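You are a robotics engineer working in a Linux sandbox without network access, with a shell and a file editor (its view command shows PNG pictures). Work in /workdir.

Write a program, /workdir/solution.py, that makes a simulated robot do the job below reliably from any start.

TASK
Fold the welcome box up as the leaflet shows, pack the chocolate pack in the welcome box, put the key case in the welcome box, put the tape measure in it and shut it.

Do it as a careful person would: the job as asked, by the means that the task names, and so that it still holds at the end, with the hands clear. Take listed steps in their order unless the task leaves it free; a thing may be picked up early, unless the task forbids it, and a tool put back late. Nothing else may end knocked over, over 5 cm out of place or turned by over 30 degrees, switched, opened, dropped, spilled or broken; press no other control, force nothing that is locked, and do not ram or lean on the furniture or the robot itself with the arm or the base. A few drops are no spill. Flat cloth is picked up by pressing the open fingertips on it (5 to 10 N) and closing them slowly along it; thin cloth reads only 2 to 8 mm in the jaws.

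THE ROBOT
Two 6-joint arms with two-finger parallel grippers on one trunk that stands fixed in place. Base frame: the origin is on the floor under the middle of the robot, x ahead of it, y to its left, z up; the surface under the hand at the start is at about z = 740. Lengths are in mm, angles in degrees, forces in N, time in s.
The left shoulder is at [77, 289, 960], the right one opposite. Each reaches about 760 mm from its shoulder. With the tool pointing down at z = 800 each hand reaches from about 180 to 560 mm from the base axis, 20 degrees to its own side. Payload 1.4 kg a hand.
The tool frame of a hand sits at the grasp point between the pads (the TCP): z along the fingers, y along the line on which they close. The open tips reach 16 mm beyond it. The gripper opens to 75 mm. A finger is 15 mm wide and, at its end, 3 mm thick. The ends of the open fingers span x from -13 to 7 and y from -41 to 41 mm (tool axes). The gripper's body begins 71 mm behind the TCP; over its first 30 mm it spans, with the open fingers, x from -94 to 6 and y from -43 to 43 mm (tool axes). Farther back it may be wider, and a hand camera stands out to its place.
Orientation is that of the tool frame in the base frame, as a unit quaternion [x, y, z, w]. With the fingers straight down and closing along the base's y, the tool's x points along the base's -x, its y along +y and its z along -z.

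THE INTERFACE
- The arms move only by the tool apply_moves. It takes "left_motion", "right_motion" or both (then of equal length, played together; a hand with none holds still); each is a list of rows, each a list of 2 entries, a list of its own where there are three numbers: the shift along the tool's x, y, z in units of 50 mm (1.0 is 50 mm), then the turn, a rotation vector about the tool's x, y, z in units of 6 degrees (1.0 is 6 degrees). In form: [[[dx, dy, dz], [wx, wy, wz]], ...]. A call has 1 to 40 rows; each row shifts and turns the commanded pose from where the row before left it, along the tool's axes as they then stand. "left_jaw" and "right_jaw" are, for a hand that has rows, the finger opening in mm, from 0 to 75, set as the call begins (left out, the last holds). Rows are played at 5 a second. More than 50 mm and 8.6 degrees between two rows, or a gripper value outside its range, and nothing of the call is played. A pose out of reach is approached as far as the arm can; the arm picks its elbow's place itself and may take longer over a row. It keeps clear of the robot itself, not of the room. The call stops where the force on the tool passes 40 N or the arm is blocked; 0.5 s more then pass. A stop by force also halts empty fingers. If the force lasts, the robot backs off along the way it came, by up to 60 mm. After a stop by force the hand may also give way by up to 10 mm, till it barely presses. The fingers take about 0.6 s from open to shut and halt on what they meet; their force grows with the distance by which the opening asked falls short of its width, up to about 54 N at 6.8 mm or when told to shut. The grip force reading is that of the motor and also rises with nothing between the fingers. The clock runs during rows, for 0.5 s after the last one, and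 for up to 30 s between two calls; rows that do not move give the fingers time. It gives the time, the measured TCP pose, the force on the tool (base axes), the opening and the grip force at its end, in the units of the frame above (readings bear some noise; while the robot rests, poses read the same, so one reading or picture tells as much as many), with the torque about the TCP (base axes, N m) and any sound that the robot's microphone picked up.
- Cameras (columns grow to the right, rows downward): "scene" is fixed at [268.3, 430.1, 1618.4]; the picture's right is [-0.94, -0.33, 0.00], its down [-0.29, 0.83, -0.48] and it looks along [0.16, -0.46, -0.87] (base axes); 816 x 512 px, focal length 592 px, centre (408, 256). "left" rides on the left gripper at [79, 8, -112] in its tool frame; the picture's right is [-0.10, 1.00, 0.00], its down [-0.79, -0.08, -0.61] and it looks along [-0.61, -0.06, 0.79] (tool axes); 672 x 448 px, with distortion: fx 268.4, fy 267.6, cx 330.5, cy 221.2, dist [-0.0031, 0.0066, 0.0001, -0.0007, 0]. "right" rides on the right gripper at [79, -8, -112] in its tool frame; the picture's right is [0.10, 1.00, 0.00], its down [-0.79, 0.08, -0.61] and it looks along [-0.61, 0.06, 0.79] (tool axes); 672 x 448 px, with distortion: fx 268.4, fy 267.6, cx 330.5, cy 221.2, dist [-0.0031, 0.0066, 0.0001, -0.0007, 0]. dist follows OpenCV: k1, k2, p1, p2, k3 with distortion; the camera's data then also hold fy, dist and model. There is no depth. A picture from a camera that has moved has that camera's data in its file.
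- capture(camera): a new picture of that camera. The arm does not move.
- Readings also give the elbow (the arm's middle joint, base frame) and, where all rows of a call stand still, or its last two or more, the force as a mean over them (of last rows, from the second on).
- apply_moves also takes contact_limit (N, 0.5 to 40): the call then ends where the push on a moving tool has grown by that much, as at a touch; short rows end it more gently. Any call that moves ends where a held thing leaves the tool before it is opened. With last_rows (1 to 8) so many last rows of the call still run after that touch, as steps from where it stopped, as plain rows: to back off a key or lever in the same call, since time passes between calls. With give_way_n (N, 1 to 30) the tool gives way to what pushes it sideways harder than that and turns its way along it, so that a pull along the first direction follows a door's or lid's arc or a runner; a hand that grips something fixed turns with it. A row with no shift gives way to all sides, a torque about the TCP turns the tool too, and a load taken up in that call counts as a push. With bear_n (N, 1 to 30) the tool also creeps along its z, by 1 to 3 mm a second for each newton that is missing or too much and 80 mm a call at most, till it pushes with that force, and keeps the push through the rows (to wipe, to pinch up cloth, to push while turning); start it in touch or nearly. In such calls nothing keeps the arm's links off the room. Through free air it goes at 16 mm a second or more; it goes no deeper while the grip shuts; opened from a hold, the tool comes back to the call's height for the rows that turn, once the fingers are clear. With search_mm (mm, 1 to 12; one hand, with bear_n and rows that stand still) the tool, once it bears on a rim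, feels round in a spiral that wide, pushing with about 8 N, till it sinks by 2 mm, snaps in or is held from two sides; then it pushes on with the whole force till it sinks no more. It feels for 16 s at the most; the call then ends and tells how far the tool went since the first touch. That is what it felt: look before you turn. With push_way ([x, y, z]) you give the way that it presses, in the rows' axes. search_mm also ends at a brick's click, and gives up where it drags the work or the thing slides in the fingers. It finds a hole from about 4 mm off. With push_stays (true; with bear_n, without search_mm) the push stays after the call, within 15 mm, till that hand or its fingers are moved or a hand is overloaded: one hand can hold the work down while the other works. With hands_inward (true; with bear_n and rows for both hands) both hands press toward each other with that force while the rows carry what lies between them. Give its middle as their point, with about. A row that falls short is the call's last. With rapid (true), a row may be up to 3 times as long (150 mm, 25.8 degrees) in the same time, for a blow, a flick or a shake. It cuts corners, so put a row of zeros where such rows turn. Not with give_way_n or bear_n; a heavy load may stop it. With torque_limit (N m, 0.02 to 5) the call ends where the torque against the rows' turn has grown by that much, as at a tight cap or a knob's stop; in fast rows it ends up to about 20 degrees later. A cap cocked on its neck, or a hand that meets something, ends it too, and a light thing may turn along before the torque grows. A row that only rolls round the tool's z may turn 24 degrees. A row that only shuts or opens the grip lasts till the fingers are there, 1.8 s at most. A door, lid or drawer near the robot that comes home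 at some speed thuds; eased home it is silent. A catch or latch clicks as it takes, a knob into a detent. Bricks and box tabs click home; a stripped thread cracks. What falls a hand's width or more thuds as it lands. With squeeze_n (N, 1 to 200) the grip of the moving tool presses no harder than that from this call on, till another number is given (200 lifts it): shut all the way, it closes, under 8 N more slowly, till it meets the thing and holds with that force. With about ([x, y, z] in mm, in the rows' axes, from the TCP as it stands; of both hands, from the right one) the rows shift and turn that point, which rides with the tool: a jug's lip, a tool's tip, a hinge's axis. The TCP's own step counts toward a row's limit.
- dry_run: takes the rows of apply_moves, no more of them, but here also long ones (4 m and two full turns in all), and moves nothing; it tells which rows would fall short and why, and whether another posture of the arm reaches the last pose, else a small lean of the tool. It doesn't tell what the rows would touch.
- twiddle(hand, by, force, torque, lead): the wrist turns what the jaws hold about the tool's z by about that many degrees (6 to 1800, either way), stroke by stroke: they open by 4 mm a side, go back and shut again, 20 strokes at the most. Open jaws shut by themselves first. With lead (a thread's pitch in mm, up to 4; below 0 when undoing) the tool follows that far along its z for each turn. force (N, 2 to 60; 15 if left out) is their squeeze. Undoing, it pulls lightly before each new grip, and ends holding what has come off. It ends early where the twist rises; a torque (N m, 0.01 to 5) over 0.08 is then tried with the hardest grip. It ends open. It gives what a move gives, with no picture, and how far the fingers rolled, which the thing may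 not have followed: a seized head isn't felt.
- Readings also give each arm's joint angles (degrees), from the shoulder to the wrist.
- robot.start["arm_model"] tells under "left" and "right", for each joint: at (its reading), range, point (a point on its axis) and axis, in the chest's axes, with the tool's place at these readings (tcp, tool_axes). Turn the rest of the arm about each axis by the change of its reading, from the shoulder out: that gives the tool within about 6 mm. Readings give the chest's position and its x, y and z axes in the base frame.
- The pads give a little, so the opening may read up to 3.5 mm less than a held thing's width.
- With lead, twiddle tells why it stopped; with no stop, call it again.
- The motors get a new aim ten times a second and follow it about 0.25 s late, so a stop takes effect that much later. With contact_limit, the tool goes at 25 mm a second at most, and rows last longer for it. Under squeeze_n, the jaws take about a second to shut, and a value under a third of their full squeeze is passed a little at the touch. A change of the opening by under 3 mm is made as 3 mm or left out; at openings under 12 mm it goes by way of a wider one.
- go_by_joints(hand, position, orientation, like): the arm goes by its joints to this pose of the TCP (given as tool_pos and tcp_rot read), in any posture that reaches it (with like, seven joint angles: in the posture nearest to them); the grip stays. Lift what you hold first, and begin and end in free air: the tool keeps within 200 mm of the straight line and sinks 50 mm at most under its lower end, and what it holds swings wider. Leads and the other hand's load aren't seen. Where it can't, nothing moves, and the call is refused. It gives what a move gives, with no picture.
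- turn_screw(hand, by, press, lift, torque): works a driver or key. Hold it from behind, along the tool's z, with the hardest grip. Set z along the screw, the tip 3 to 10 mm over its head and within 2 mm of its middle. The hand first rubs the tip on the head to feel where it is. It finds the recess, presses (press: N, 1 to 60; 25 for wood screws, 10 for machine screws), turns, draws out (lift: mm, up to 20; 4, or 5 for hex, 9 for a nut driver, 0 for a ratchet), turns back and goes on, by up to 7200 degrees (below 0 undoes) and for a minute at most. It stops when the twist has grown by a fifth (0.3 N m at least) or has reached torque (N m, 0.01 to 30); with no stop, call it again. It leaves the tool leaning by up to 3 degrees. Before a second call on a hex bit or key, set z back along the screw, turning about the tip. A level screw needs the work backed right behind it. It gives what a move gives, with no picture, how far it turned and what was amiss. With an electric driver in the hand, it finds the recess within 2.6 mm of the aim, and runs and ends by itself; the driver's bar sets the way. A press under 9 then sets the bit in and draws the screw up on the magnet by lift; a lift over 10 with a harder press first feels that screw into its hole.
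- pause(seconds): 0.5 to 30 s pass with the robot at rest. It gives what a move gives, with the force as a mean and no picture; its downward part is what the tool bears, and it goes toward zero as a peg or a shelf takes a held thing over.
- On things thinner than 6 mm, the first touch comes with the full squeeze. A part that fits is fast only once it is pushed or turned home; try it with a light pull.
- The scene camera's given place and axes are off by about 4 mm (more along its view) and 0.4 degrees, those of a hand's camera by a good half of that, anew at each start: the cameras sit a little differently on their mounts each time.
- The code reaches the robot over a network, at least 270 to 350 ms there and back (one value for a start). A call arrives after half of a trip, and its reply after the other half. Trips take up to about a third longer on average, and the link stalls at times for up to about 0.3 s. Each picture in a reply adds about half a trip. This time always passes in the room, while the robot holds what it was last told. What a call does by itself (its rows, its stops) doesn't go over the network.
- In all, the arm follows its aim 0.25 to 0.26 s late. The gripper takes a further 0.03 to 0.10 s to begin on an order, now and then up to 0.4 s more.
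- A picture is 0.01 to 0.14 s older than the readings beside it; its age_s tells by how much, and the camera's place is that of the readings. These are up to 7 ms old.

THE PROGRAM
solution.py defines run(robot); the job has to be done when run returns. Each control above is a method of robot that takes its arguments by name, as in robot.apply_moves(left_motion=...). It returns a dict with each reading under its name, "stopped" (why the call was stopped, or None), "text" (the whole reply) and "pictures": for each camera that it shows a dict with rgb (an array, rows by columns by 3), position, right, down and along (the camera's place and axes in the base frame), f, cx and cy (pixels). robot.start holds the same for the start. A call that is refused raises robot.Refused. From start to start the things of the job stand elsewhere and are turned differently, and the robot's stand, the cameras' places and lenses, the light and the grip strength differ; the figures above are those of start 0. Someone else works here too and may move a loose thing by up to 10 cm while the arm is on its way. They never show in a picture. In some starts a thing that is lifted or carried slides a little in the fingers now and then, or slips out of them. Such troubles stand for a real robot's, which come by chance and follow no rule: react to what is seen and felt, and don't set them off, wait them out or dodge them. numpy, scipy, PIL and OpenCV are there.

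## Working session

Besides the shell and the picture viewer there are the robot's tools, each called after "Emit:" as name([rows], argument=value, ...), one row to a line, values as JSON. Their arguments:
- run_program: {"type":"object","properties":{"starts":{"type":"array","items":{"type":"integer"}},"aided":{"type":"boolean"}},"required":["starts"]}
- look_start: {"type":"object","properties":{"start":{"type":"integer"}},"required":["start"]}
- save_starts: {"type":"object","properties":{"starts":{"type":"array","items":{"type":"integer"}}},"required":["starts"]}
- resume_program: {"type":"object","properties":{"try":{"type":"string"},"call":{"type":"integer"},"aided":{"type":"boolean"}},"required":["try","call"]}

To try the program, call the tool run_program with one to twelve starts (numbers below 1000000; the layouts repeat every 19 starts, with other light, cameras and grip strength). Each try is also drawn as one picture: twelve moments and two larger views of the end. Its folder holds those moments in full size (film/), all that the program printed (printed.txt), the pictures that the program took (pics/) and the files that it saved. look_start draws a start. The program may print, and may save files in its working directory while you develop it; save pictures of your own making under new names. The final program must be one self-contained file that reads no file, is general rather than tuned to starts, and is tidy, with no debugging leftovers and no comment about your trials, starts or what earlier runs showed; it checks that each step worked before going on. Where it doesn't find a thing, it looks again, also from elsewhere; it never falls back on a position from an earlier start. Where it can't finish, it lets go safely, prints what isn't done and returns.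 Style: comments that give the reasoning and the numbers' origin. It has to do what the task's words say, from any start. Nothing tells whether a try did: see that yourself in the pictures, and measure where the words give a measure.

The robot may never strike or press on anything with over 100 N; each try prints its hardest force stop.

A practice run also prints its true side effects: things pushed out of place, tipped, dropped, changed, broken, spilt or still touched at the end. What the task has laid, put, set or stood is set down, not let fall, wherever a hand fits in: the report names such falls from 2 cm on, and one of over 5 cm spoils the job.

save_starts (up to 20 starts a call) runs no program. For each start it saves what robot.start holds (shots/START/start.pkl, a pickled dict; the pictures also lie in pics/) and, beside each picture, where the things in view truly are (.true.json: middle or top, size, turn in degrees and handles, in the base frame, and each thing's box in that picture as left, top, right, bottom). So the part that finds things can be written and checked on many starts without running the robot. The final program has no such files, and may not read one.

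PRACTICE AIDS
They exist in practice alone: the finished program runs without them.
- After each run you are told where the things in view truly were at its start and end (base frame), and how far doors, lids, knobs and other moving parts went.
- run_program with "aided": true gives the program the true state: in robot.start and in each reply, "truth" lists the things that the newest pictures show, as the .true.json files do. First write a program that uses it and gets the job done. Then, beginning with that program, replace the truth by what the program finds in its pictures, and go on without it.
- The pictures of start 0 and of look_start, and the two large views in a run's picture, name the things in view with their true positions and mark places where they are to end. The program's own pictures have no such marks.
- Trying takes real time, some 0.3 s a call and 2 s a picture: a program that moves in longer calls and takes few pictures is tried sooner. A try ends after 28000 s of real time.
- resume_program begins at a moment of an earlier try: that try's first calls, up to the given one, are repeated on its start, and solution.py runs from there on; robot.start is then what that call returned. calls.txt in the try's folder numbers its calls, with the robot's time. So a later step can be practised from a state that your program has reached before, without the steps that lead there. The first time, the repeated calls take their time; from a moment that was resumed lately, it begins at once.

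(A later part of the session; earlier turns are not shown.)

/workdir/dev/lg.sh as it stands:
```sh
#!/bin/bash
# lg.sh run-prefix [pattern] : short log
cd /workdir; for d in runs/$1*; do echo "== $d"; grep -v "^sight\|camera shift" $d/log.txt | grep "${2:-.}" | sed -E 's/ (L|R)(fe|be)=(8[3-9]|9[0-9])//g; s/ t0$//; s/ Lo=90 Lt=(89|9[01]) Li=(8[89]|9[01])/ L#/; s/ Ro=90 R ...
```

```bash
cd /workdir; cat dev/p/55_frames.py dev/p/30_blank.py dev/dbg.py
```

```text
# ---------------------------------------------------------------- poses tied to the box

def place_of(B):
    return np.array([B[0, 3], B[1, 3], np.degrees(np.arctan2(B[1, 0], B[0, 0]))])


def box_at(place):
    return pose([place[0], place[1], TABLE], turn([0, 0, place[2]]))


def sided(hand, point, yaw=0.0, pitch=0.0, elevation=90.0):
    """The tips at `point`. The figures are those for the left hand; for the right one they are mirrored."""
    side = SIDE[hand]
    return tip_at([point[0], side * point[1], point[2]], attitude(side * yaw, pitch, side * (elevation - 90)))


def inbox(rig, hand, *figures):
    return rig.belief.box() @ sided(hand, *figures)


def box_vector(rig, hand, vector):
    return rig.belief.box()[:3, :3] @ (np.asarray(vector, float) * [1, SIDE[hand], 1])


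def lid_frame(lid, back=90.0):
    """In the box's frame: the origin on the lid's crease, z along the lid and x out of its outer face."""
    return pose([HALF_DEPTH, 0, CARD / 2], turn([0, 90 - back, 0])) @ pose([0, 0, WALL], turn([0, -lid, 0]))


def on_front(rig, hand, front, height=50.0):
    """The jaws astride the front wall. The hand leans to its own side, which keeps its wrist off the tuck flap."""
    return rig.belief.box() @ pose([-HALF_DEPTH, 0, CARD / 2], turn([0, front - 90, 0])) @ sided(hand, (0, 52, height), -90, 50)


def on_wing(rig, hand, wing, lid, back=90.0, radius=20.0, along=45.0):
    """The jaws astride a wing, `radius` from its crease. The wrist cannot turn back far enough to lie along a flat one."""
    point = (-radius * sind(wing), 92.5 + radius * cosd(wing), along)
    return rig.belief.box() @ lid_frame(lid, back) @ sided(hand, point, max(wing, 24) - 90, 58)


# Where the hands look at the box from: the tips in mm from the box's middle, then yaw and pitch. From BESIDE, which is
# clear of the box in any state, a camera sees the box between its fingers; the hands wait there between the steps.
BESIDE, ABOVE, ASIDE = ((-70, 235, 240), -60, 36), ((-40, 140, 280), -70, 14), ((-30, 280, 270), -80, 36)
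LOW = ((-20, 215, 120), -85, 45)


def lookout(rig, hand, figures=BESIDE):
    return rig.eased(hand, pose(rig.belief.box()[:3, 3]) @ sided(hand, *figures), 4)


def expected_box(rig, views):
    """A fit that starts from what the steps so far should have made of the box."""
    fixed, covered = [], []
    for hand in filter(rig.locked, HANDS):
        covered += [f"{hand} {panel}" for panel in ("front ear", "back ear", "inner")]
        fixed += covered + [f"{hand} outer", f"{hand} top", "front", "back"]
    angles = {**rig.angles, **dict.fromkeys(fixed, 89.6)}
    if sum(map(rig.locked, HANDS)) == 1:
        angles.update(front=88, back=88)
    if angles["lid"] > 75:
        covered += ["tuck", "left wing", "right wing"]
    part = Belief.PART["box"]
    fit = BoxFit(views, rig.belief.mean[part], angles, np.sqrt(np.diag(rig.belief.cov)[part]) + 2, fixed, covered)
    return fit, {**rig.seen, **{name: angles[name] for name in fixed}}


def inspect(rig, first=BESIDE):
    """Learn the box's place and the angles of its creases, from more and more sides while there is doubt. Gives the views."""
    views = []
    for figures in (first, ABOVE, ASIDE):
        rig.travel({hand: lookout(rig, hand, figures) for hand in HANDS}, jaws=dict.fromkeys(HANDS, 75), squeeze_n=200, wait=1)
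        rig.regain()
        views += [rig.view(name) for name in HANDS + ("scene",) * (figures is ASIDE)]
        fit, earlier = expected_box(rig, views)
        if fit.follow():
            break
        if figures is not first:
            fit.search(earlier)
            if fit.share > 0.7:
                break
    inspected(rig, fit, views)  # dev
    if fit.share < 0.6:
        raise GiveUp("finding the box again")
    rig.belief.box_seen(fit.state[:3], fit.cov[:3, :3])
    rig.angles.update(fit.angles(fit.state))
    rig.seen = dict(rig.angles)
    for view in views[:2]:
        note_items(rig, view, 0.75)
    if figures is not BESIDE:
        rig.travel({hand: lookout(rig, hand) for hand in HANDS})
    return views


def back_off(rig):
    """After a snag: stop pushing, let go, and draw each hand back along its fingers and up; the upper one goes first."""
    rig.holder, rig.bearing = None, dict.fromkeys(HANDS, TIP)
    rig.move({}, push=dict.fromkeys(HANDS, np.zeros(3)))
    rig.move({}, jaws={h: min(75, rig.width(h) + 14) for h in HANDS}, wait=3, squeeze_n=200)
    for hand in sorted(HANDS, key=lambda h: -carry(rig.goal[h], [0, 0, -150])[2]):
        T = rig.goal[hand]
        if np.linalg.norm(gap(T, lookout(rig, hand))[:3]) > 40:
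            rise = max(TABLE + 250 - T[2, 3], 0)
            drawn = [T @ pose([0, 0, -d]) for d in (25, 50, 75)]
            above = [pose(t * max(rise + 75 * T[2, 2], 0) * UP) @ drawn[-1] for t in (0.3, 0.6, 1)]
            rig.move({hand: [rig.eased(hand, P, 4) for P in drawn + above]}, 100)
            rig.travel({hand: lookout(rig, hand)})


# ---------------------------------------------------------------- the box's panels

# Each panel of the blank: its parent, a point and the direction of its crease (turning about it folds the panel up),
# and its outline, all in the box's frame with the blank flat. Measured from rectified pictures and fitted to 0.3 mm.
# An outline point marked True begins a cut edge that shows against the table.
def _left_panels():
    return {
        "front ear": ("front", (0, 100), (1, 0), [(-62.5, 100, False), (-62.5, 154.7, True), (-110, 154.7, True),
                                                  (-122.7, 131, True), (-125.9, 100, False)]),
        "back ear": ("back", (0, 100), (1, 0), [(125.9, 100, True), (122.7, 131, True), (110, 154.7, True),
                                                (62.5, 154.7, False), (62.5, 100, False)]),
        "outer": ("floor", (0, 103), (1, 0), [(60, 103, False), (60, 157, True), (60, 172.5, False), (-60, 172.5, True),
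                                              (-60, 157, False), (-60, 103, False)]),
        "top": ("outer", (0, 172.5), (1, 0), [(56, 172.5, False), (56, 179.2, False), (-56, 179.2, False),
                                              (-56, 172.5, False)]),
        "inner": ("top", (0, 179.2), (1, 0), [(55.6, 179.2, True), (53, 245.5, True), (42, 245.5, False), (20, 245.5, True),
                                              (-20, 245.5, False), (-42, 245.5, True), (-53, 245.5, True),
                                              (-55.6, 179.2, False)]),
        "wing": ("lid", (0, 92.5), (1, 0), [(235.3, 92.5, True), (214.4, 152.1, True), (177.4, 152.1, True),
                                            (166, 143.4, True), (155, 134.6, True), (140.2, 119, True), (132.5, 104, False),
                                            (131, 92.5, False)]),
    }


PANELS = {
    "floor": (None, None, None, [(59.3, -103, False), (59.3, 103, False), (-59.3, 103, False), (-59.3, -103, False)]),
    "front": ("floor", (-59.3, 0), (0, 1), [(-59.3, -100, False), (-59.3, 100, False), (-127.5, 100, True), (-127.5, 11, False),
                                            (-118, 5, False), (-118, -5, False), (-127.5, -11, True), (-127.5, -100, False)]),
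    "back": ("floor", (59.3, 0), (0, -1), [(127.8, -100, False), (127.8, 100, False), (59.3, 100, False), (59.3, -100, False)]),
    "lid": ("back", (127.8, 0), (0, -1), [(241.5, -92.5, False), (241.5, 92.5, False), (127.8, 92.5, False),
                                          (127.8, -92.5, False)]),
    "tuck": ("lid", (241.5, 0), (0, -1), [(241.5, -87.6, True), (282.4, -87.6, True), (291, -86, True), (298, -81.4, True),
                                          (302.7, -74.4, True), (304.5, -66, True), (304.5, 66, True), (302.7, 74.4, True),
                                          (298, 81.4, True), (291, 86, True), (282.4, 87.6, True), (241.5, 87.6, False)]),
}
for _name, (_parent, _point, _axis, _line) in _left_panels().items():
    _own = _parent in ("outer", "top")
    PANELS["left " + _name] = ("left " * _own + _parent, _point, _axis, _line)
    # Mirrored and run through backwards, so that every outline goes anticlockwise.
    PANELS["right " + _name] = ("right " * _own + _parent, (0, -_point[1]), (-1, 0),
                                [(x, -y, _line[i - 1][2]) for i, (x, y, _) in reversed(list(enumerate(_line)))])
CREASES = [name for name in PANELS if name != "floor"]
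HALF_DEPTH, HALF_WIDTH, WALL = 59.3, 103.0, 68.5     # from the floor's middle to its creases; the walls' height
LID, TUCK = 113.7, 63.0                              # from crease to crease or end
SIDE_FLAP = 142.5                                    # outer wall, top and inner wall together


def panel_poses(angles):
    """Where each panel lies in the box's frame when the creases stand at `angles` (degrees, 0 if not named)."""
    poses = {}
    for name, (parent, point, axis, _) in PANELS.items():
        if parent is None:
            poses[name] = np.eye(4)
        else:
            hinge = np.array([*point, CARD / 2])
            R = turn(np.array([*axis, 0.0]) * angles.get(name, 0.0))
            poses[name] = poses[parent] @ pose(hinge - R @ hinge, R)
    return poses


def edge_points(names, step=5.0, every=False):
    """Points on the panels' cut edges (on all edges with `every`), the outward direction at each and its panel."""
    points, outward, owners = [], [], []
    for name in names:
        line = PANELS[name][3]
        for a, b in zip(line, line[1:] + line[:1]):
            if a[2] or every:
                along = np.array([b[0] - a[0], b[1] - a[1], 0.0])
                count = max(1, int(np.linalg.norm(along) / step))
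                for t in (np.arange(count) + 0.5) / count:
                    points.append(np.array([a[0], a[1], CARD]) + t * along)
                    outward.append(unit([along[1], -along[0], 0]))
                    owners.append(name)
    return np.array(points), np.array(outward), np.array(owners)


import pickle, base64, time, traceback
np.set_printoptions(precision=1, suppress=True, linewidth=200)
_LOG = open('log.txt', 'w')
def log(*a):
    print(*a, file=_LOG); _LOG.flush()
class Counting:
    def __init__(s, robot, n=0):
        s._r, s.n, s.start, s.Refused, s.truth, s.calls = robot, n, robot.start, robot.Refused, robot.start.get('truth'), []
        s.known = {t['name']: t for t in s.truth or []}; s.fresh = dict.fromkeys(s.known, n)
    def __getattr__(s, name):
        f = getattr(s._r, name)
        def call(**kw):
            s.n += 1
            r = f(**kw)
            s.truth = r.get('truth') or s.truth
            for t in r.get('truth') or []: s.known[t['name']] = t; s.fresh[t['name']] = s.n
            if r.get('stopped'): log('   #%d STOPPED' % s.n, r['stopped'], r['left_force'], r['right_force'])
            ex = [l for l in r['text'].split('\n') if not l.startswith(('time_s', 'left_', 'right_', 'left joints', 'right joints', 'chest', 'taken', 'truth', 'stopped', 'stops so far'))]
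            if ex and name != 'capture': log('   #%d' % s.n, ex)
            return r
        return call
_ABB = {'front wall': 'F', 'back wall': 'B', 'lid': 'lid', 'tuck flap': 'tuck'}
for _s in ('left', 'right'):
    for _a, _b in (('front ear', 'fe'), ('back ear', 'be'), ('outer wall', 'o'), ('wall top', 't'), ('inner wall', 'i'), ('lid wing', 'w')): _ABB[_s + ' ' + _a] = _s[0].upper() + _b
def truth(rig):
    tr = rig.robot.truth or []
    d = {_ABB[t['name'][12:]]: round(t['now']) for t in tr if 'now' in t}
    b = [t for t in tr if t['name'] == 'welcome box']
    return ' '.join('%s=%d' % (k, d[k]) for k in _ABB.values() if k in d and d[k] != 0) + (' box %d,%d,%d y%d t%d' % (*b[0]['centre'], b[0]['yaw'] + 90, b[0].get('tilt', 0)) if b else '')
def vec(v, n=0): return '(' + ','.join('%.*f' % (n, x) for x in v).replace('-0,', '0,') + ')'
def state(rig, label='', hands=HANDS):
    B = inv(rig.belief.box()); s = ''
    for h in hands:
        w = carry(B @ rig.where(h), TIP); g = carry(B @ rig.goal[h], TIP)
        s += ' %s %s d%s F%s' % (h[0].upper(), vec(w), vec(w - g), vec(B[:3, :3] @ rig.load(h), 1))
    if rig.holder: s += ' H%s' % vec(rig.force(rig.holder))
    log('#%d %s%s | %s' % (rig.robot.n, label, s, truth(rig)))
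def snap(rig, label, *cams):
    for c in cams or ('scene',):
        r = rig.robot.capture(camera=c)['pictures'][c]
        cv2.imwrite('s%03d_%s_%s.png' % (rig.robot.n, label, c[0]), r['rgb'][..., ::-1])
    state(rig, label)
def checkpoint(rig, name, extra=None):
    d = {k: v for k, v in rig.__dict__.items() if k not in ('robot', 'reply', 'arms', 'belief', 'room')}
    if hasattr(rig, 'room'): d['_room'] = {k: v for k, v in rig.room.__dict__.items() if k != 'rig'}
    d['reply'] = {k: v for k, v in rig.reply.items() if k not in ('pictures', 'truth')}
    pickle.dump(dict(d=d, arms={h: a.__dict__ for h, a in rig.arms.items()}, belief=rig.belief.__dict__, n=rig.robot.n, extra=extra, known=rig.robot.known), open('ck_%s.pkl' % name, 'wb'))
def restore(robot):
    c = min((pickle.loads(base64.b64decode(k)) for k in CKPT), key=lambda c: abs(c['d']['reply']['time_s'] - robot.start['time_s']) + abs(np.array(c['d']['reply']['left_tool_pos']) - robot.start['left_tool_pos']).sum()); rig = Rig.__new__(Rig); rig.__dict__.update(c['d'])
    rig.robot = Counting(robot, c['n']); rig.arms = {}
    rig.robot.known = {**c.get('known', {}), **rig.robot.known}; rig.robot.fresh = {**dict.fromkeys(rig.robot.known, 0), **rig.robot.fresh}
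    for h, a in c['arms'].items():
        rig.arms[h] = Arm.__new__(Arm); rig.arms[h].__dict__.update(a)
    rig.belief = Belief(); rig.belief.__dict__.update(c['belief']); rig.extra = c['extra']
    if not isinstance(rig.clicks, dict):
        rig.clicks = rig.__dict__.pop('locked'); rig.rolling = 'left'; rig.__dict__.setdefault('seen', dict(rig.angles))
        x, _, yaw = rig.begun; ahead = max(400.0, x - 45)
        rig._room = dict(nearest=max(300.0, x - 70), turned=np.array([ahead, 0, 90 if yaw > 0 else -90]), home=np.array([ahead + 5, 0, 0]))
    if hasattr(rig, '_room'): rig.room = Workspace.__new__(Workspace); rig.room.__dict__.update(rig._room, rig=rig)
    rig.__dict__.setdefault('bearing', dict.fromkeys(HANDS, TIP)); rig.room.__dict__.setdefault('failed', {n: [] for n in ITEMS})
    for a in rig.arms.values(): a.limits[2, 0] = 36
    if not hasattr(rig, 'push'): rig.push = {h: np.zeros(3) for h in HANDS}
    return rig
def true_angles(rig):
    return {t['name'][12:].replace(' wall', '').replace(' flap', '').replace('wall top', 'top').replace('lid wing', 'wing'): t['now'] for t in rig.robot.truth if 'now' in t}
def true_box(rig):
    b = [t for t in rig.robot.truth if t['name'] == 'welcome box'][0]
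    return pose([*b['centre'][:2], TABLE], turn([0, 0, b['yaw'] + 90]))
```

```bash
cd /workdir; sed -n '/^def shut_lid/,$p' dev/p_066/90_lid.py; dev/lg.sh 061 | tail -25 | cut -c1-230; echo; dev/lg.sh 074 | tail -32 | cut -c1-230
```

```text
def shut_lid(rig):
    """Close the lid with the open jaws astride the tuck's crease: one finger keeps the flap bent in while the other
    brings the lid down. The second hand stands behind the back wall, or the box would slide away."""
    hand, other = HANDS

    def fork(point, opening, tilt, finger):
        """The front (-1) or rear (1) fingertip on `point`, the line of the jaws rising by `tilt` toward the back."""
        middle = point - finger * opening / 2 * np.array([cosd(tilt), 0, sind(tilt)])
        return inbox(rig, hand, (middle[0], 10, middle[2] + 3.5), -90, 40, 90 + tilt)

    def on_tuck(lid, tuck, opening, radius=34.0, off=2.0):
        return fork(carry(tuck_frame(lid, tuck), [off, 0, radius]), opening, 15, -1)

    def on_lid(lid, off=1.5):
        return fork(carry(lid_frame(lid), [off, 0, 65]), 75, 10, 1)

    def press(lid, tuck, newtons):
        return box_vector(rig, hand, -newtons * tuck_frame(lid, tuck)[:3, 0])

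    def backstop(u, v, z):
        return rig.belief.box() @ pose([u, 0, z], turn([0, 15, 0])) @ sided(other, (0, v, 0), -80, 45)

    def resist():
        return box_vector(rig, other, (np.clip(rig.firmer(other) @ rig.belief.box()[:3, 0], -7, 0), 0, 0))

    begin = np.array([rig.angles["lid"], rig.angles["tuck"]])
    rig.travel({hand: [inbox(rig, hand, (0, 140, 270), -90, 50), on_tuck(*begin, 60, 30, 35)],
                other: [backstop(70, 200, 140)]}, jaws={hand: 60, other: 0})
    stations = np.linspace([*begin, 0], [43, 68, 2.6], 5)
    rig.angles.update(lid=90, tuck=90)
    rig.move({hand: [on_tuck(*s[:2], 60) for s in stations]}, 70, push={hand: [press(*s) for s in stations]})
    state(rig, 'half', [hand])  # dev
    rig.move({other: [backstop(80, 120, 70), backstop(80, 10, 58), backstop(67, 10, 58)]})
    rig.move({hand: [on_tuck(44, 85, 60), on_tuck(45, 100, 60)]}, 60,
             push={hand: [press(44, 85, 3.5), press(45, 100, 4.5)], other: box_vector(rig, other, (-3, 0, 0))})
    state(rig, '100')  # dev
    # The flap's end clears the front wall at a lid angle of 54 to 58 degrees if it is bent by 108 or more.
    for lid, tuck, radius, opening, extra in ((46, 111, 34, 60, (0.8, 0, 0)), (48, 112, 34, 46, (0, 0, 0)), (56, 111, 34, 43, (0, 0, -0.5)),
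                                              (63, 111, 32, 43, (0, 0, -0.5)), (70, 109, 29, 43, (0, 0, -0.5))):
        rig.move({hand: on_tuck(lid, tuck, opening, radius)}, 50, jaws={hand: opening}, wait=1,
                 push={hand: rig.firmer(hand) + box_vector(rig, hand, extra), other: resist()})
        state(rig, str((lid, tuck)))  # dev
    rig.move({hand: on_lid(70)}, 50, jaws={hand: 75}, push={hand: -4 * UP, other: np.zeros(3)}, wait=1)
    rig.move({hand: [on_lid(a) for a in (76, 83, 90)]}, 60, push={hand: [-6 * UP] * 3})
    rig.move({}, push={hand: -14 * UP})
    state(rig, 'pressed')  # dev
    rig.wait(SET_TIME)
    rig.move({}, push={hand: np.zeros(3)})
    rig.move({hand: on_lid(90, 70), other: backstop(88, 70, 90)}, 80)
    rig.belief.box_moved(6, 4)
#352 inspected | L# Lw=1 R# Rw=10 box 426,1 y-3
tape measure {'name': 'tape measure', 'centre': [425.0, 3.0, 783.0], 'size': [52.0, 52.0, 16.0], 'yaw': -93.0, 'tilt': 0, 'foot_top_z': [775.0, 791.0]} [  -1.1 
>> folding the wings
#355 pinch 2.1 2.1 L (67,111,113) d(-4,-1,-0) F(0.4,-0.4,-1.3) R (70,-110,114) d(2,2,-0) F(0.2,0.2,-1.2) | lid=-18 L# Lw=23 R# Rw=24 box 426,0 y-2 t1
#357 up L (24,90,105) d(-3,0,-2) F(0.6,0.2,-2.2) R (28,-89,106) d(0,0,-2) F(0.6,-0.0,-3.8) | L# Lw=96 R# Rw=99 box 425,-1 y-2
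#364 inspected | tuck=-1 L# Lw=55 R# Rw=55 box 425,0 y-3
>> squaring the wings
#367 in L (39,67,129) d(0,6,-4) F(-0.0,-1.4,-0.2) R (40,-68,129) d(0,-7,-4) F(0.1,1.9,-0.2) | lid=-1 L# Lw=124 R# Rw=122 box 425,0 y-3
#371 clamped L (39,64,128) d(0,4,-3) F(-0.3,-0.9,-0.3) R (39,-66,128) d(1,-5,-3) F(-0.1,1.5,-0.5) | lid=9 Lt=91 Li=89 Lw=154 R# Rw=149 box 422,0 y-3
#377 inspected | tuck=1 L# Lw=87 R# Rw=89 box 423,0 y-4
>> folding the tuck flap
#380 pinch 2.1 2.5 L (45,61,214) d(0,1,-1) F(0.3,-0.5,-0.4) R (-61,-52,48) d(-2,0,-3) F(-1.0,-3.0,3.4) | F=90 B=91 lid=4 tuck=1 Lw=87 R# Rw=89 box 421,-1 y-5
#381 creased L (73,62,183) d(-1,2,2) F(0.6,-0.6,-0.2) R (-61,-52,48) d(-1,0,-3) F(-0.9,-2.3,2.5) | F=90 B=86 lid=-16 tuck=96 Lt=91 Lw=87 R# box 422,-1 y-5
#388 inspected | tuck=56 L# Lw=87 R# Rw=89 box 422,-1 y-5
>> shutting the lid
#390 half L (-19,11,155) d(2,1,1) F(0.9,-0.4,-2.4) | F=90 B=91 lid=39 tuck=76 L# Lw=88 Rt=90 Rw=89 box 422,-1 y-5
#392 100 L (-9,14,137) d(4,4,2) F(3.8,-1.4,-3.7) R (64,-11,55) d(-3,-1,-3) F(-3.5,-0.8,0.9) | F=90 B=91 lid=42 tuck=106 Lt=91 Lw=88 R# Rw=89 box 422,-1 y-5
#393 (46, 111) L (-5,13,130) d(4,3,0) F(5.1,-3.1,-6.0) R (64,-12,54) d(-3,-2,-4) F(-3.1,-0.5,0.9) | F=90 B=91 lid=44 tuck=118 Lt=91 Lw=88 R# Rw=89 box 422,-2 y-
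#394 (48, 112) L (-10,10,123) d(6,0,-1) F(3.2,-2.1,-4.8) R (64,-12,55) d(-3,-2,-3) F(-2.8,-0.3,0.6) | F=90 B=91 lid=40 tuck=122 Lt=91 Lw=88 R# Rw=89 box 421,-2 
#395 (56, 111) L (-13,9,115) d(11,-1,5) F(0.8,-0.7,-2.8) R (64,-12,55) d(-3,-2,-3) F(-2.5,-0.4,0.8) | F=90 B=91 lid=44 tuck=127 Lt=91 Lw=88 R# Rw=89 box 421,-2 
#396 (63, 111) L (-17,8,109) d(9,-2,10) F(0.4,-1.5,-5.4) R (64,-12,55) d(-3,-2,-3) F(-2.1,-0.2,0.9) | F=90 B=91 lid=50 tuck=126 Lt=91 Lw=88 R# Rw=89 box 421,-2 
#397 (70, 109) L (-27,9,94) d(2,-1,5) F(-0.1,-1.1,-6.1) R (64,-13,56) d(-3,-3,-2) F(-1.4,0.1,0.8) | F=90 B=91 lid=65 tuck=121 Lt=91 Lw=89 R# Rw=89 box 421,-2 y-
#400 pressed L (-44,15,61) d(-2,5,-7) F(-2.4,2.6,-7.9) R (66,-13,55) d(-1,-3,-3) F(-0.2,0.1,0.7) | F=89 B=91 lid=91 tuck=88 L# Lw=89 Rw=89 box 420,-1 y-5
#406 inspected | L# Lw=89 R# Rw=89 box 420,-1 y-5
end L# Lw=89 R# Rw=89 box 420,-1 y-5 t0 t 902.6

== runs/074_start0
>> folding the wings in
#438 pinch 2.2 2.2 L (69,109,114) d(0,-3,0) F(0.4,0.1,-1.0) R (68,-110,115) d(1,2,0) F(-0.3,-0.6,0.2) | lid=-18 L# Lw=24 R# Rw=23 box 429,1 y-2
#441 up L (27,87,106) d(-1,-2,-2) F(0.1,0.4,-2.0) R (28,-100,107) d(-1,0,-1) F(0.9,0.3,-2.9) | lid=15 L# Lw=101 R# Rw=68 box 426,3 y-3
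#444 up L (27,99,106) d(-2,-1,-1) F(0.5,0.1,-3.3) R (28,-90,108) d(0,-1,0) F(0.2,0.2,-3.2) | lid=15 L# Lw=71 R# Rw=99 box 426,2 y-2
#452 seen 2v q0.95 err (-0.6,0.3,0.3)  | F=89 lid=2 tuck=-1 L# Lw=57 R# Rw=54 box 427,3 y-3
>> squaring the wings
#455 in L (43,76,129) d(3,15,-4) F(1.0,-5.5,-3.7) R (44,-75,128) d(4,-14,-5) F(0.7,5.6,-3.7) | B=90 lid=-2 tuck=-1 L# Lw=115 R# Rw=114 box 429,3 y-2
#459 clamped L (41,76,128) d(3,15,-3) F(2.4,-6.8,-4.9) R (42,-75,127) d(4,-14,-4) F(1.7,6.3,-4.2) | B=90 lid=9 tuck=-2 L# Lw=141 R# Rw=140 box 427,5 y-3
#465 seen 2v q0.96 err (-0.4,0.6,-0.6)  | F=90 lid=2 L# Lw=83 R# Rw=83 box 427,-2 y-4
>> folding the tuck flap
#468 pinch 2.2 2.5 L (53,60,214) d(0,0,-3) F(-0.2,0.3,0.8) R (-61,-52,50) d(-2,0,-1) F(-0.1,-0.5,0.4) | F=90 B=91 lid=1 Lt=90 Li=89 Lw=83 R# Rw=83 box 426,-2 y-
#469 creased L (72,59,184) d(-2,-1,2) F(4.0,-1.6,-0.6) R (-60,-52,50) d(-1,0,-1) F(-0.2,-0.6,0.5) | F=90 B=86 lid=-15 tuck=95 Lt=90 Li=89 Lw=83 R# Rw=83 box 427
#476 seen 2v q0.95 err (0.3,0.5,0.0)  | tuck=56 L# Lw=83 R# Rw=83 box 427,-2 y-5
>> shutting the lid
#478 half L (-11,9,163) d(11,-1,9) F(1.0,-1.5,-5.3) | F=90 B=91 lid=26 tuck=92 L# Lw=85 Rt=91 Rw=84 box 427,-2 y-5
#480 100 L (-3,12,134) d(10,2,-1) F(1.6,0.4,-1.4) R (61,-10,58) d(-6,0,-0) F(-2.1,-0.1,0.5) | F=90 B=91 lid=20 tuck=115 Lt=90 Lw=84 R# Rw=83 box 423,-1 y-7
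#481 (46, 111) L (-2,11,134) d(6,1,5) F(0.8,0.8,-0.8) R (61,-10,57) d(-6,0,-1) F(-1.3,-0.1,0.7) | F=90 B=91 lid=19 tuck=115 Lt=90 Lw=83 R# Rw=83 box 423,-1 y-7
#482 (48, 112) L (-5,8,134) d(11,-2,10) F(0.2,0.2,-2.3) R (60,-11,57) d(-7,-1,-1) F(-0.4,0.1,0.1) | F=90 B=91 lid=19 tuck=132 Lt=90 Lw=83 R# Rw=83 box 415,-1 y-
#483 (56, 111) L (-9,7,124) d(14,-3,14) F(-0.2,-0.9,-5.4) R (65,-9,58) d(-2,1,-0) F(-0.1,-0.1,-0.1) | F=90 B=91 lid=26 tuck=137 Lt=90 Lw=85 R# Rw=84 box 415,-1 
#484 (63, 111) L (-18,7,110) d(8,-3,11) F(-1.6,-0.2,-6.6) R (66,-10,58) d(-1,0,-0) F(0.1,-0.1,0.4) | F=90 B=91 lid=39 tuck=138 Lt=90 Li=89 Lw=88 Rt=91 Ri=88 Rw=
#485 (70, 109) L (-34,9,91) d(-4,-1,3) F(-1.1,0.1,-6.7) R (66,-10,58) d(-1,0,-0) F(0.1,-0.1,0.4) | F=90 B=91 lid=62 tuck=133 L# Lw=89 Rt=91 Rw=89 box 415,-1 y-6
#488 pressed L (-39,11,72) d(3,1,4) F(-0.3,-0.1,-13.5) R (66,-10,58) d(-1,0,-0) F(0.1,-0.2,0.5) | F=88 B=91 lid=74 tuck=104 L# Lw=89 Rw=89 box 415,-1 y-7
#497 seen 4v q0.95 err (1.0,0.3,-0.4) tuck+12 Lw-4 | F=89 B=91 lid=46 tuck=78 Lo=90 Lt=90 Lw=88 R# Rw=88 box 414,-1 y-6
GAVE UP GiveUp('shutting the lid')
end F=89 B=91 lid=46 tuck=78 Lo=90 Lt=90 Lw=88 R# Rw=88 box 414,-1 y-6 t0 t 1087.8
```

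```bash
cd /workdir; cat dev/lg.sh; dev/lg.sh 075 | tail -22 | cut -c1-200; ls runs | tail -8; ls runs/074*/ | head -50
```

```text
#!/bin/bash
# lg.sh run-prefix [pattern] : short log
cd /workdir; for d in runs/$1*; do echo "== $d"; grep -v "^sight\|camera shift" $d/log.txt | grep "${2:-.}" | sed -E 's/ (L|R)(fe|be)=(8[3-9]|9[0-9])//g; s/ t0$//; s/ Lo=90 Lt=(89|9[01]) Li=(8[89]|9[01])/ L#/; s/ Ro=90 Rt=(89|9[01]) Ri=(8[89]|9[01])/ R#/; s/,74[12] / /; s/; the commanded pose is now the measured one//; s/ \(the readings are from after the stop\)//; s/STOPPED stopped in/STOP/' | cut -c1-${3:-160}; done
>> setting the box straight
#535 pinch 0.0 L (-53,27,73) d(6,-3,23) F(2.4,-2.1,-9.9) | F=91 B=91 lid=87 tuck=39 Lo=90 Lt=90 Lw=89 R# Rw=89 box 444,-6 y-1
SNAG the fingers missed the front wall
#542 seen 2v q0.88 err (1.0,-0.1,-0.6) Lw+6 | F=91 B=91 lid=56 tuck=45 L# Lw=88 R# Rw=88 box 444,-5 y-1
>> setting the box straight
#545 pinch 0.0 L (-53,27,73) d(6,-3,23) F(2.4,-2.0,-10.2) | F=91 B=91 lid=87 tuck=41 L# Lw=89 R# Rw=89 box 448,-9 y-2
SNAG the fingers missed the front wall
#552 seen 2v q0.88 err (1.4,0.6,0.1) Lw+7 | F=91 B=91 lid=56 tuck=44 L# Lw=88 R# Rw=88 box 447,-9 y-2
>> setting the box straight
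#555 pinch 0.0 L (-56,30,73) d(3,0,23) F(2.4,-2.0,-10.2) | F=91 B=91 lid=87 tuck=40 L# Lw=89 R# Rw=89 box 449,-11 y-2
SNAG the fingers missed the front wall
#562 seen 2v q0.87 err (1.3,0.2,-0.3) Lw+6 | F=91 B=91 lid=56 tuck=45 L# Lw=88 R# Rw=88 box 451,-12 y-3
>> setting the box straight
#565 pinch 0.0 L (-54,29,73) d(6,-1,23) F(2.6,-2.3,-10.3) | F=91 B=91 lid=87 tuck=38 L# Lw=89 R# Rw=89 box 456,-14 y-4
SNAG the fingers missed the front wall
#572 seen 2v q0.86 err (1.3,0.1,-0.2) Lw+7 | F=91 B=91 lid=56 tuck=45 L# Lw=88 R# Rw=88 box 457,-14 y-4
>> setting the box straight
#575 pinch 0.0 L (-53,31,73) d(7,1,23) F(2.2,-2.1,-10.2) | F=91 B=91 lid=87 tuck=40 L# Lw=89 R# Rw=89 box 461,-16 y-5
SNAG the fingers missed the front wall
#582 seen 2v q0.85 err (1.7,-0.1,-0.2) Lw+8 Rw+5 | F=91 B=91 lid=56 tuck=45 L# Lw=88 R# Rw=88 box 459,-17 y-5
GAVE UP GiveUp('setting the box straight')
end F=91 B=91 lid=56 tuck=45 L# Lw=88 R# Rw=88 box 459,-17 y-5 t0 t 1261.1
068_start0
069_start0
070_start0
071_start0
072_start0
073_start0
074_start0
075_start0
calls.txt
ck_435.pkl
ck_452.pkl
ck_465.pkl
ck_476.pkl
d452_box.pkl
d465_box.pkl
d476_box.pkl
d497_box.pkl
film
film.png
log.txt
pics
printed.txt
solution.py
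```

```bash
cd /workdir; cat dev/p/47_fit.py dev/p/45_fingers.py; cat dev/vt.py
```

```text
# ---------------------------------------------------------------- fitting the half folded box to pictures

def _panel_map():
    """The flat blank drawn at 1 mm a cell, each panel with its number."""
    labels = np.full((640, 640), -1, np.int8)
    for number, (*_, line) in enumerate(PANELS.values()):
        cv2.fillPoly(labels, [np.round(np.array([p[1::-1] for p in line]) + 320).astype(np.int32)], number)
    return labels


PANEL_MAP = _panel_map()
PANEL_CORNERS = [np.array([[*p[:2], CARD / 2] for p in line]) for *_, line in PANELS.values()]
RIM, RIM_OUTWARD, RIM_NAME = edge_points(PANELS, 7, True)
RIM[:, 2] = CARD / 2


def _beyond(point, panel):
    """The panel on the other side of an edge point; at a cut edge, its own."""
    for name, (parent, hinge, axis, _) in PANELS.items():
        if parent and panel in (name, parent) and abs((point[:2] - hinge) @ axis[::-1]) < 0.1:
            return parent if panel == name else name
    return panel


RIM_PANEL = np.array([list(PANELS).index(name) for name in RIM_NAME])
RIM_BEYOND = np.array([list(PANELS).index(_beyond(*pair)) for pair in zip(RIM, RIM_NAME)])
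RIM_CUT = RIM_PANEL == RIM_BEYOND


def first_hit(frames, rays):
    """How far along each ray from the camera the nearest panel lies, in units of the ray; `frames` are the panels' poses."""
    eyes = -np.einsum("pij,pi->pj", frames[:, :3, :3], frames[:, :3, 3])[:, None]
    rays = rays @ frames[:, :3, :3]
    t = (CARD / 2 - eyes[..., 2]) / (rays[..., 2] + 1e-9)
    cells = np.clip(eyes[..., :2] + t[..., None] * rays[..., :2] + 320.5, 0, 639).astype(int)
    return np.where((PANEL_MAP[cells[..., 0], cells[..., 1]] == np.arange(len(frames))[:, None]) & (t > 0), t, np.inf).min(0)


class View:
    """One picture of the box. Card is blue on both faces and tan where it is cut, so blueness drops across the
    box's outline and dips along every cut edge that faces the camera."""

    def __init__(self, picture, camera, mount=None):
        self.picture, self.camera = picture, camera
        hidden = np.zeros(picture.blue.shape, np.uint8)
        if mount is not None:
            # The camera's own open fingers and the plate that bears them.
            fingers = [[(x, side * y, z) for z, x0, y1 in ((16, -8, 41), (-11, -27, 46), (-47, -54, 61), (-66, -68, 63))
                        for x in (x0, 5.5) for y in (37, y1)] for side in (1, -1)]
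            for part in fingers + [[(x, y, z) for x in (-96, 7) for y in (-66, 66) for z in (-101, -62)]]:
                cv2.fillConvexPoly(hidden, cv2.convexHull(picture.pixels(carry(inv(mount), part)).astype(np.int32)), 1)
        self.clear = 1.0 - cv2.dilate(hidden, np.ones((9, 9))).astype(np.float32)
        self.card = (np.clip((picture.blue - 0.14) / 0.06, -1, 1) * self.clear)[::2, ::2]

    def cover(self, frames):
        """Blue less other pixels under the box's outline."""
        shape = np.zeros(self.card.shape, np.uint8)
        for frame, corners in zip(frames, PANEL_CORNERS):
            cv2.fillPoly(shape, [np.clip(4 * self.picture.pixels(carry(frame, corners)), -3e4, 3e4).astype(np.int32)], 1, shift=3)
        return 4 * self.card[shape > 0].sum()

    def edges(self, frames, reach, wanted):
        """The `wanted` edge points that should show: panel, place on it, pixel, direction across, evidence at each offset."""
        picture, F = self.picture, frames[RIM_PANEL]
        points, outward, normal = (np.einsum("nij,nj->ni", F[:, :3, :3], v) for v in (RIM, RIM_OUTWARD, np.tile(UP, (len(RIM), 1))))
        points += F[:, :3, 3]
        at, sight = picture.pixels(points), points / np.linalg.norm(points, axis=1, keepdims=True)
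        tangent = picture.pixels(points + np.cross(normal, outward)) - at
        across = tangent[:, ::-1] * [1, -1] / (np.linalg.norm(tangent, axis=1, keepdims=True) + 1e-9)
        across *= np.sign(((picture.pixels(points + outward) - at) * across).sum(1))[:, None]
        shown = wanted & (picture.sample(self.clear, at[:, None])[:, 0] > 0.5) & (first_hit(frames, points - 2 * sight) > 1)
        outline = np.isinf(first_hit(frames, picture.rays(at + 3 * across)))
        facing = RIM_CUT & ((outward * sight).sum(1) < -0.3)
        # Where a panel is seen edge on, its cut edge covers the outline.
        shown &= (abs((normal * sight).sum(1)) > 0.1) & (abs((frames[RIM_BEYOND, :3, 2] * sight).sum(1)) > 0.1)
        use = np.flatnonzero(shown & (outline | facing) & (np.linalg.norm(tangent, axis=1) * points[:, 2] > 0.3 * picture.focal[0]))
        # On the outline the blue ends at the edge of the face that is seen; a crease bulges by about a millimetre.
        local = RIM - outline[:, None] * (CARD / 2 * np.sign((normal * sight).sum(1))[:, None] * UP - ~RIM_CUT[:, None] * RIM_OUTWARD)
        at = picture.pixels(np.einsum("nij,nj->ni", F[use, :3, :3], local[use]) + F[use, :3, 3])
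        lines = at[:, None] + np.arange(-reach - 2.5, reach + 2.6, 0.5)[:, None] * across[use, None]
        if not len(use):
            return use, local[use], at, at, np.zeros((0, 4 * reach + 1))
        blue, tint = (np.nan_to_num(picture.sample(layer, lines)) for layer in (picture.blue, picture.tint))
        step = np.minimum(blue[:, :-10] - np.maximum(blue[:, 10:], 0), 0.2) / 0.2 * (blue[:, 10:] < 0.16) \
            * np.clip((tint[:, 4:-6] - tint[:, 6:-4]) / (tint[:, :-10] - tint[:, 10:] + 6).clip(6) / 0.4, 0, 2)
        dip = (np.minimum(blue[:, :-10], blue[:, 10:]) - blue[:, 5:-5]) / 0.12
        evidence = np.where(outline[use, None], step, dip) * (blue[:, :-10] > 0.14)
        return RIM_PANEL[use], local[use], at, across[use], np.maximum(evidence, 0)


# The angles that each kind of crease can have come to rest at.
CREASE_RANGE = {"front": (-6, 102), "back": (-6, 102), "lid": (-42, 96), "tuck": (-24, 102), "ear": (-36, 120),
                "outer": (0, 96), "inner": (-12, 108), "wing": (-18, 108)}


class BoxFit:
    """The box's place and crease angles that best explain some views.

    The state is x, y and yaw, the creases, and six small errors for each view's camera. `fixed` names creases that
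    cannot move, `covered` panels that lie between others."""

    def __init__(self, views, place, angles, place_spread, fixed, covered):
        self.views, self.free = views, [name for name in CREASES if name not in fixed]
        self.wanted = ~np.isin(RIM_NAME, covered)
        for hand in HANDS:
            for wall, u in (("front", -61), ("back", 61)):
                if angles[f"{hand} {wall} ear"] < 40:       # the slit between an ear and a side wall is too narrow to show
                    self.wanted &= (abs(RIM[:, 0] - u) > 2) | (abs(RIM[:, 1] - 128 * SIDE[hand]) > 28)
        self.expected = np.r_[place, [angles[name] for name in CREASES], np.zeros(6 * len(views))]
        self.spread = np.r_[place_spread, [0.3 if name in fixed else 8 for name in CREASES], np.tile([1.0] * 3 + [0.2] * 3, len(views))]
        self.state = self.expected.copy()

    def angles(self, state):
        return dict(zip(CREASES, state[3:]))

    def frames(self, state):
        poses = box_at(state[:3]) @ np.array(list(panel_poses(self.angles(state)).values()))
        return [inv(view.camera @ small(error)) @ poses for view, error in zip(self.views, state[3 + len(CREASES):].reshape(-1, 6))]

    def worth(self, state, reach):
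        """A log likelihood of sorts; with no `reach` (pixels) from the outline's area alone."""
        total = -2 * np.log1p(((state - self.expected) / self.spread) ** 2 / 3).sum()
        for view, frames in zip(self.views, self.frames(state)):
            total += view.cover(frames) / 40
            if reach:
                evidence = view.edges(frames, reach, self.wanted)[4]
                total += (np.minimum(evidence, 1) * (1 - 0.5 * np.linspace(-1, 1, evidence.shape[1]) ** 2)).max(1).sum() - 0.35 * len(evidence)
        return total

    def choose(self, states, reach):
        states = [self.state, *states]
        self.state = states[np.argmax([self.worth(state, reach) for state in states])]

    def climb(self):
        """Pattern search for the box's place on the outline's area."""
        steps = np.eye(3, len(self.state)) * [[1], [1], [0.5]]
        for size in (12, 6, 3):
            for _ in range(12):
                before = self.state
                self.choose([before + sign * size * step for step in steps for sign in (1, -1)], 0)
                if self.state is before:
                    break

    def cast_about(self):
        """Look for the box's place far from where it was expected."""
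        grid = np.stack(np.meshgrid([-70, -35, 0, 35, 70], [-70, -35, 0, 35, 70], np.arange(-90, 91, 15)), -1).reshape(-1, 3)
        self.choose(self.state + grid @ np.eye(3, len(self.state)), 0)
        self.climb()

    def with_creases(self, angles):
        state = self.state.copy()
        for name, angle in angles.items():
            state[3 + CREASES.index(name)] = angle
            if name.endswith("inner"):      # the narrow top between the two side walls cannot be told from the inner one
                state[2 + CREASES.index(name)] = angle
        return state

    def sweep(self, name):
        """Try a crease at every angle: first together with the one that it carries, by area; then alone, by its edges."""
        def values(name, step):
            low, high = CREASE_RANGE[name.split()[-1]]
            return np.arange(low, high + 1, step)

        child = {"back": "lid", "lid": "tuck"}.get(name, name.replace("outer", "inner"))
        if child != name and child in self.free:
            self.choose([self.with_creases({name: a, child: b}) for a in values(name, 8) for b in values(child, 12)], 0)
        self.choose([self.with_creases({name: a}) for a in values(name, 6)], 4)

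    def refine(self, reaches):
        """Gauss-Newton on the edge points. Notes the share of them that fit, and whether any panel's mostly do not."""
        for reach in reaches:
            found = []
            for view, frames in zip(self.views, self.frames(self.state)):
                panels, local, at, across, evidence = view.edges(frames, reach, self.wanted)
                offsets = np.linspace(-reach, reach, evidence.shape[1])
                near = (evidence * (1 - 0.5 * (offsets / reach) ** 2)).argmax(1)
                peak = evidence * (abs(offsets - offsets[near, None]) < 1.1)
                offset = (peak ** 2 @ offsets) / ((peak ** 2).sum(1) + 1e-9)
                found.append((panels, local, across, (at * across).sum(1) + offset, peak.max(1) > 0.4))
            good = np.concatenate([f[4] for f in found])

            def misses(state):
                return np.concatenate([
                    (view.picture.pixels(np.einsum("nij,nj->ni", F[panels, :3, :3], local) + F[panels, :3, 3]) * across).sum(1) - goal
                    for view, F, (panels, local, across, goal, _) in zip(self.views, self.frames(state), found)])[good]

            miss = misses(self.state)
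            J = np.stack([misses(self.state + 0.01 * e) - miss for e in np.eye(len(self.state))], 1) / 0.01
            change = np.zeros(len(self.state))
            for _ in range(5):
                weight = 1 / (1 + ((miss + J @ change) / (reach / 4)) ** 2) / max(1, reach / 3) ** 2
                off = self.state + change - self.expected
                pull = 1 / (self.spread ** 2 + off ** 2 / 3)
                self.cov = np.linalg.inv(J.T @ (weight[:, None] * J) + np.diag(pull))
                change -= self.cov @ (J.T @ (weight * (miss + J @ change)) + pull * off)
            self.state = self.state + change
        good[good] = abs(miss + J @ change) < 1.2
        panels = np.concatenate([f[0] for f in found])
        shown, fitting = (np.bincount(p, minlength=len(PANELS)) for p in (panels, panels[good]))
        self.share = good.sum() / max(len(good), 150)
        self.table = {n: (int(a), int(b)) for n, a, b in zip(PANELS, fitting, shown) if a < 0.75 * b}  # dev
        self.sound = self.share > 0.85 and (fitting >= 0.6 * shown - 2).all()

    def follow(self):
        """Fit from the expected state. Tells whether that explains the views and pins down every crease that shows."""
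        self.climb()
        self.refine([10, 6, 4, 3, 3])
        spread = dict(zip(CREASES, np.sqrt(np.diag(self.cov))[3:]))
        return self.sound and all(spread[name] < 2.0 for name in ("front", "back", "lid"))

    def search(self, earlier):
        """While there is doubt, try all angles and places, from the expected state and from the `earlier` angles."""
        results = [self.state]
        for angles, wide in ((self.angles(self.expected), False), (earlier, False), (self.angles(self.expected), True), (earlier, True)):
            if self.sound or wide and self.share > 0.7:
                break
            self.state = np.r_[self.expected[:3], [angles[name] for name in CREASES], self.expected[3 + len(CREASES):]]
            self.cast_about() if wide else self.climb()
            for _ in range(2):
                for name in self.free:
                    if not name.endswith("top"):
                        self.sweep(name)
                self.climb()
                self.refine([10, 6, 4, 3])
                results.append(self.state)
                if self.sound:
                    break
            self.choose(results, 3)
            self.refine([3])


def fit_fingers(picture):
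    """How far a hand's camera sits from its nominal mount, from the outline of its open fingers; None if unclear."""
    mount = CAMERA_MOUNT[picture.name]
    ends = np.array([np.array([a, b]) * [1, side, 1] for a, b in FINGER_OUTLINE for side in (1, -1)])
    shares = np.linspace(0.15, 0.85, 8)[:, None, None]
    points = (ends[:, 0] + shares * (ends[:, 1] - ends[:, 0])).reshape(-1, 3)
    ahead = (ends[:, 0] + (shares + 0.05) * (ends[:, 1] - ends[:, 0])).reshape(-1, 3)

    def pixels(shift, places=points):
        return picture.pixels(carry(inv(pose(shift) @ mount), places))

    tangent = pixels(np.zeros(3), ahead) - pixels(np.zeros(3))
    across = tangent[:, ::-1] * [1, -1] / np.linalg.norm(tangent, axis=1, keepdims=True)
    offsets = np.arange(-32, 32.1, 0.25)
    colours = picture.sample(picture.rgb, pixels(np.zeros(3))[:, None] + offsets[None, :, None] * across[:, None])
    sharp = np.linalg.norm(np.gradient(colours, axis=1), axis=2)
    sharp /= sharp.max(1, keepdims=True) + 2
    # Search the mount's tolerance for the shift that lays the most outline on sharp edges: coarse, then fine.
    shift, rows = np.zeros(3), np.arange(len(points))
    for step in (1.0, 0.25, 0.06):
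        grid = np.stack(np.meshgrid(*[np.arange(-7, 8) * step] * 3), -1).reshape(-1, 3)
        base = ((pixels(shift) - pixels(np.zeros(3))) * across).sum(1)
        J = np.stack([((pixels(shift + e) - pixels(shift)) * across).sum(1) for e in np.eye(3)])
        index = np.clip(np.round((base + grid @ J + 32) * 4).astype(int), 0, len(offsets) - 1)
        score = ndimage.gaussian_filter1d(sharp, 4 * step + 1, axis=1)[rows, index].mean(1)
        shift = shift + grid[score.argmax()]
    return shift if score.max() > 0.45 else None
"""Offline test of the box fit on dumps. Modes: -n normal, -p expect the previous state, -x expect the next state, -far"""
import sys, os, time, types; sys.path.insert(0,'/workdir/dev')
from dumps import *
exec("".join(open(f).read() for f in sorted(glob.glob("/workdir/dev/p/[1-8]*.py"))))
np.set_printoptions(precision=1, suppress=True, linewidth=220)
N={'front wall': 'front', 'back wall': 'back', 'lid': 'lid', 'tuck flap': 'tuck'}
for s in HANDS:
    for a, b in (('front ear', 'front ear'), ('back ear', 'back ear'), ('outer wall', 'outer'), ('wall top', 'top'), ('inner wall', 'inner'), ('lid wing', 'wing')): N[s + ' ' + a] = s + ' ' + b
AB={c:(''.join(w[0] for w in c.split()).capitalize() if ' ' in c else c) for c in CREASES}
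def truth_of(d,fresh=6):
    b=d['known']['welcome box']; p=place_of(d['gauge']@box_at([*b['centre'][:2],b['yaw']+90]))
    p[2]=d['place'][2]+(p[2]-d['place'][2]+90)%180-90
    return p,{v:d['known']['welcome box '+k]['now'] for k,v in N.items() if d['fresh'].get('welcome box '+k,-99)>=d['n']-fresh}
def fake(d,place=None,angles=None,seen=None):
    rig=types.SimpleNamespace(belief=Belief(),angles=dict(angles or d['angles']),camera=d['camera'])
    rig.seen=dict(seen or d.get('seen',rig.angles)); t=truth_of(d,999)[1]
    rig.clicks=d.get('clicks') or {h:2*(t.get(h+' top',0)>80 and t.get(h+' outer',0)>85) for h in HANDS}; rig.locked=lambda h:rig.clicks[h]>=2; rig.packed=d['packed']
    rig.belief.box_seen(d['place'] if place is None else place,d['cov'] if 'clicks' in d else np.diag([25,25,9.]))
    return rig,[View(Picture(n,data),cam,d['camera'].get(n)) for n,data,cam in d['pictures']]
def fit_box(rig,views):
    rig.fit,earlier=expected_box(rig,views)
    if not rig.fit.follow(): rig.fit.search(earlier)
def draw(fit,d,scale=1):
    ims=[]
    for v,F,(n,data,_) in list(zip(fit.views,fit.frames(fit.state),d['pictures']))[:4]:
        im=cv2.resize((data['rgb'][...,::-1]*(0.6+0.4*v.clear[...,None])).astype(np.uint8),None,fx=scale,fy=scale,interpolation=cv2.INTER_CUBIC)
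        _,_,at,_,e=v.edges(F,2,fit.wanted)
        for p,g in zip(at,e.max(1)): cv2.circle(im,tuple(np.round((p+.5)*scale-.5).astype(int).tolist()),1,(0,255,0) if g>.4 else (0,0,255),-1)
        ims.append(im[:300*scale])
    return np.vstack([np.hstack(ims[i:i+2]) for i in range(0,len(ims),2)])
def report(f,fit,d,extra='',lim=2.5):
    p,a=truth_of(d); e={c:fit.state[3+i]-a[c] for i,c in enumerate(CREASES) if c in a}
    for h in HANDS:
        if h+' top' in e and h+' inner' in e: e[h+' inner']+=e.pop(h+' top')
    print(f[-19:-8],fit.state[:3]-p,'q%.2f%s'%(fit.share,' ' if fit.sound else '?'),extra,' '.join('%s=%d%+d'%(AB[c],a[c],round(x)) for c,x in e.items() if abs(x)>lim),fit.table if '-v' in sys.argv else '')
if __name__=='__main__':
    ims=[]; fs=[a for a in sys.argv[1:] if a[0]!='-']; ds=[load(f) for f in fs]; rng=np.random.default_rng(0)
    for k,(f,d) in enumerate(zip(fs,ds)):
        t=time.time(); full=lambda d:{**d['angles'],**truth_of(d,999)[1]}
        prev=full(ds[max(k-1,0)]); nxt=full(ds[min(k+1,len(ds)-1)])
        place=d['place']+rng.uniform(-1,1,3)*([60,60,50] if '-far' in sys.argv else [12,12,7] if '-off' in sys.argv else 0)
        if '-p' in sys.argv: rig,ps=fake(d,place,prev,prev)
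        elif '-x' in sys.argv: rig,ps=fake(d,place,nxt,prev)
        else: rig,ps=fake(d,place,None,prev)
        fit_box(rig,ps); report(f,rig.fit,d,'t%.1f'%(time.time()-t)); ims.append(draw(rig.fit,d))
    cv2.imwrite('/tmp/a.png',np.vstack(ims[:4]))
```

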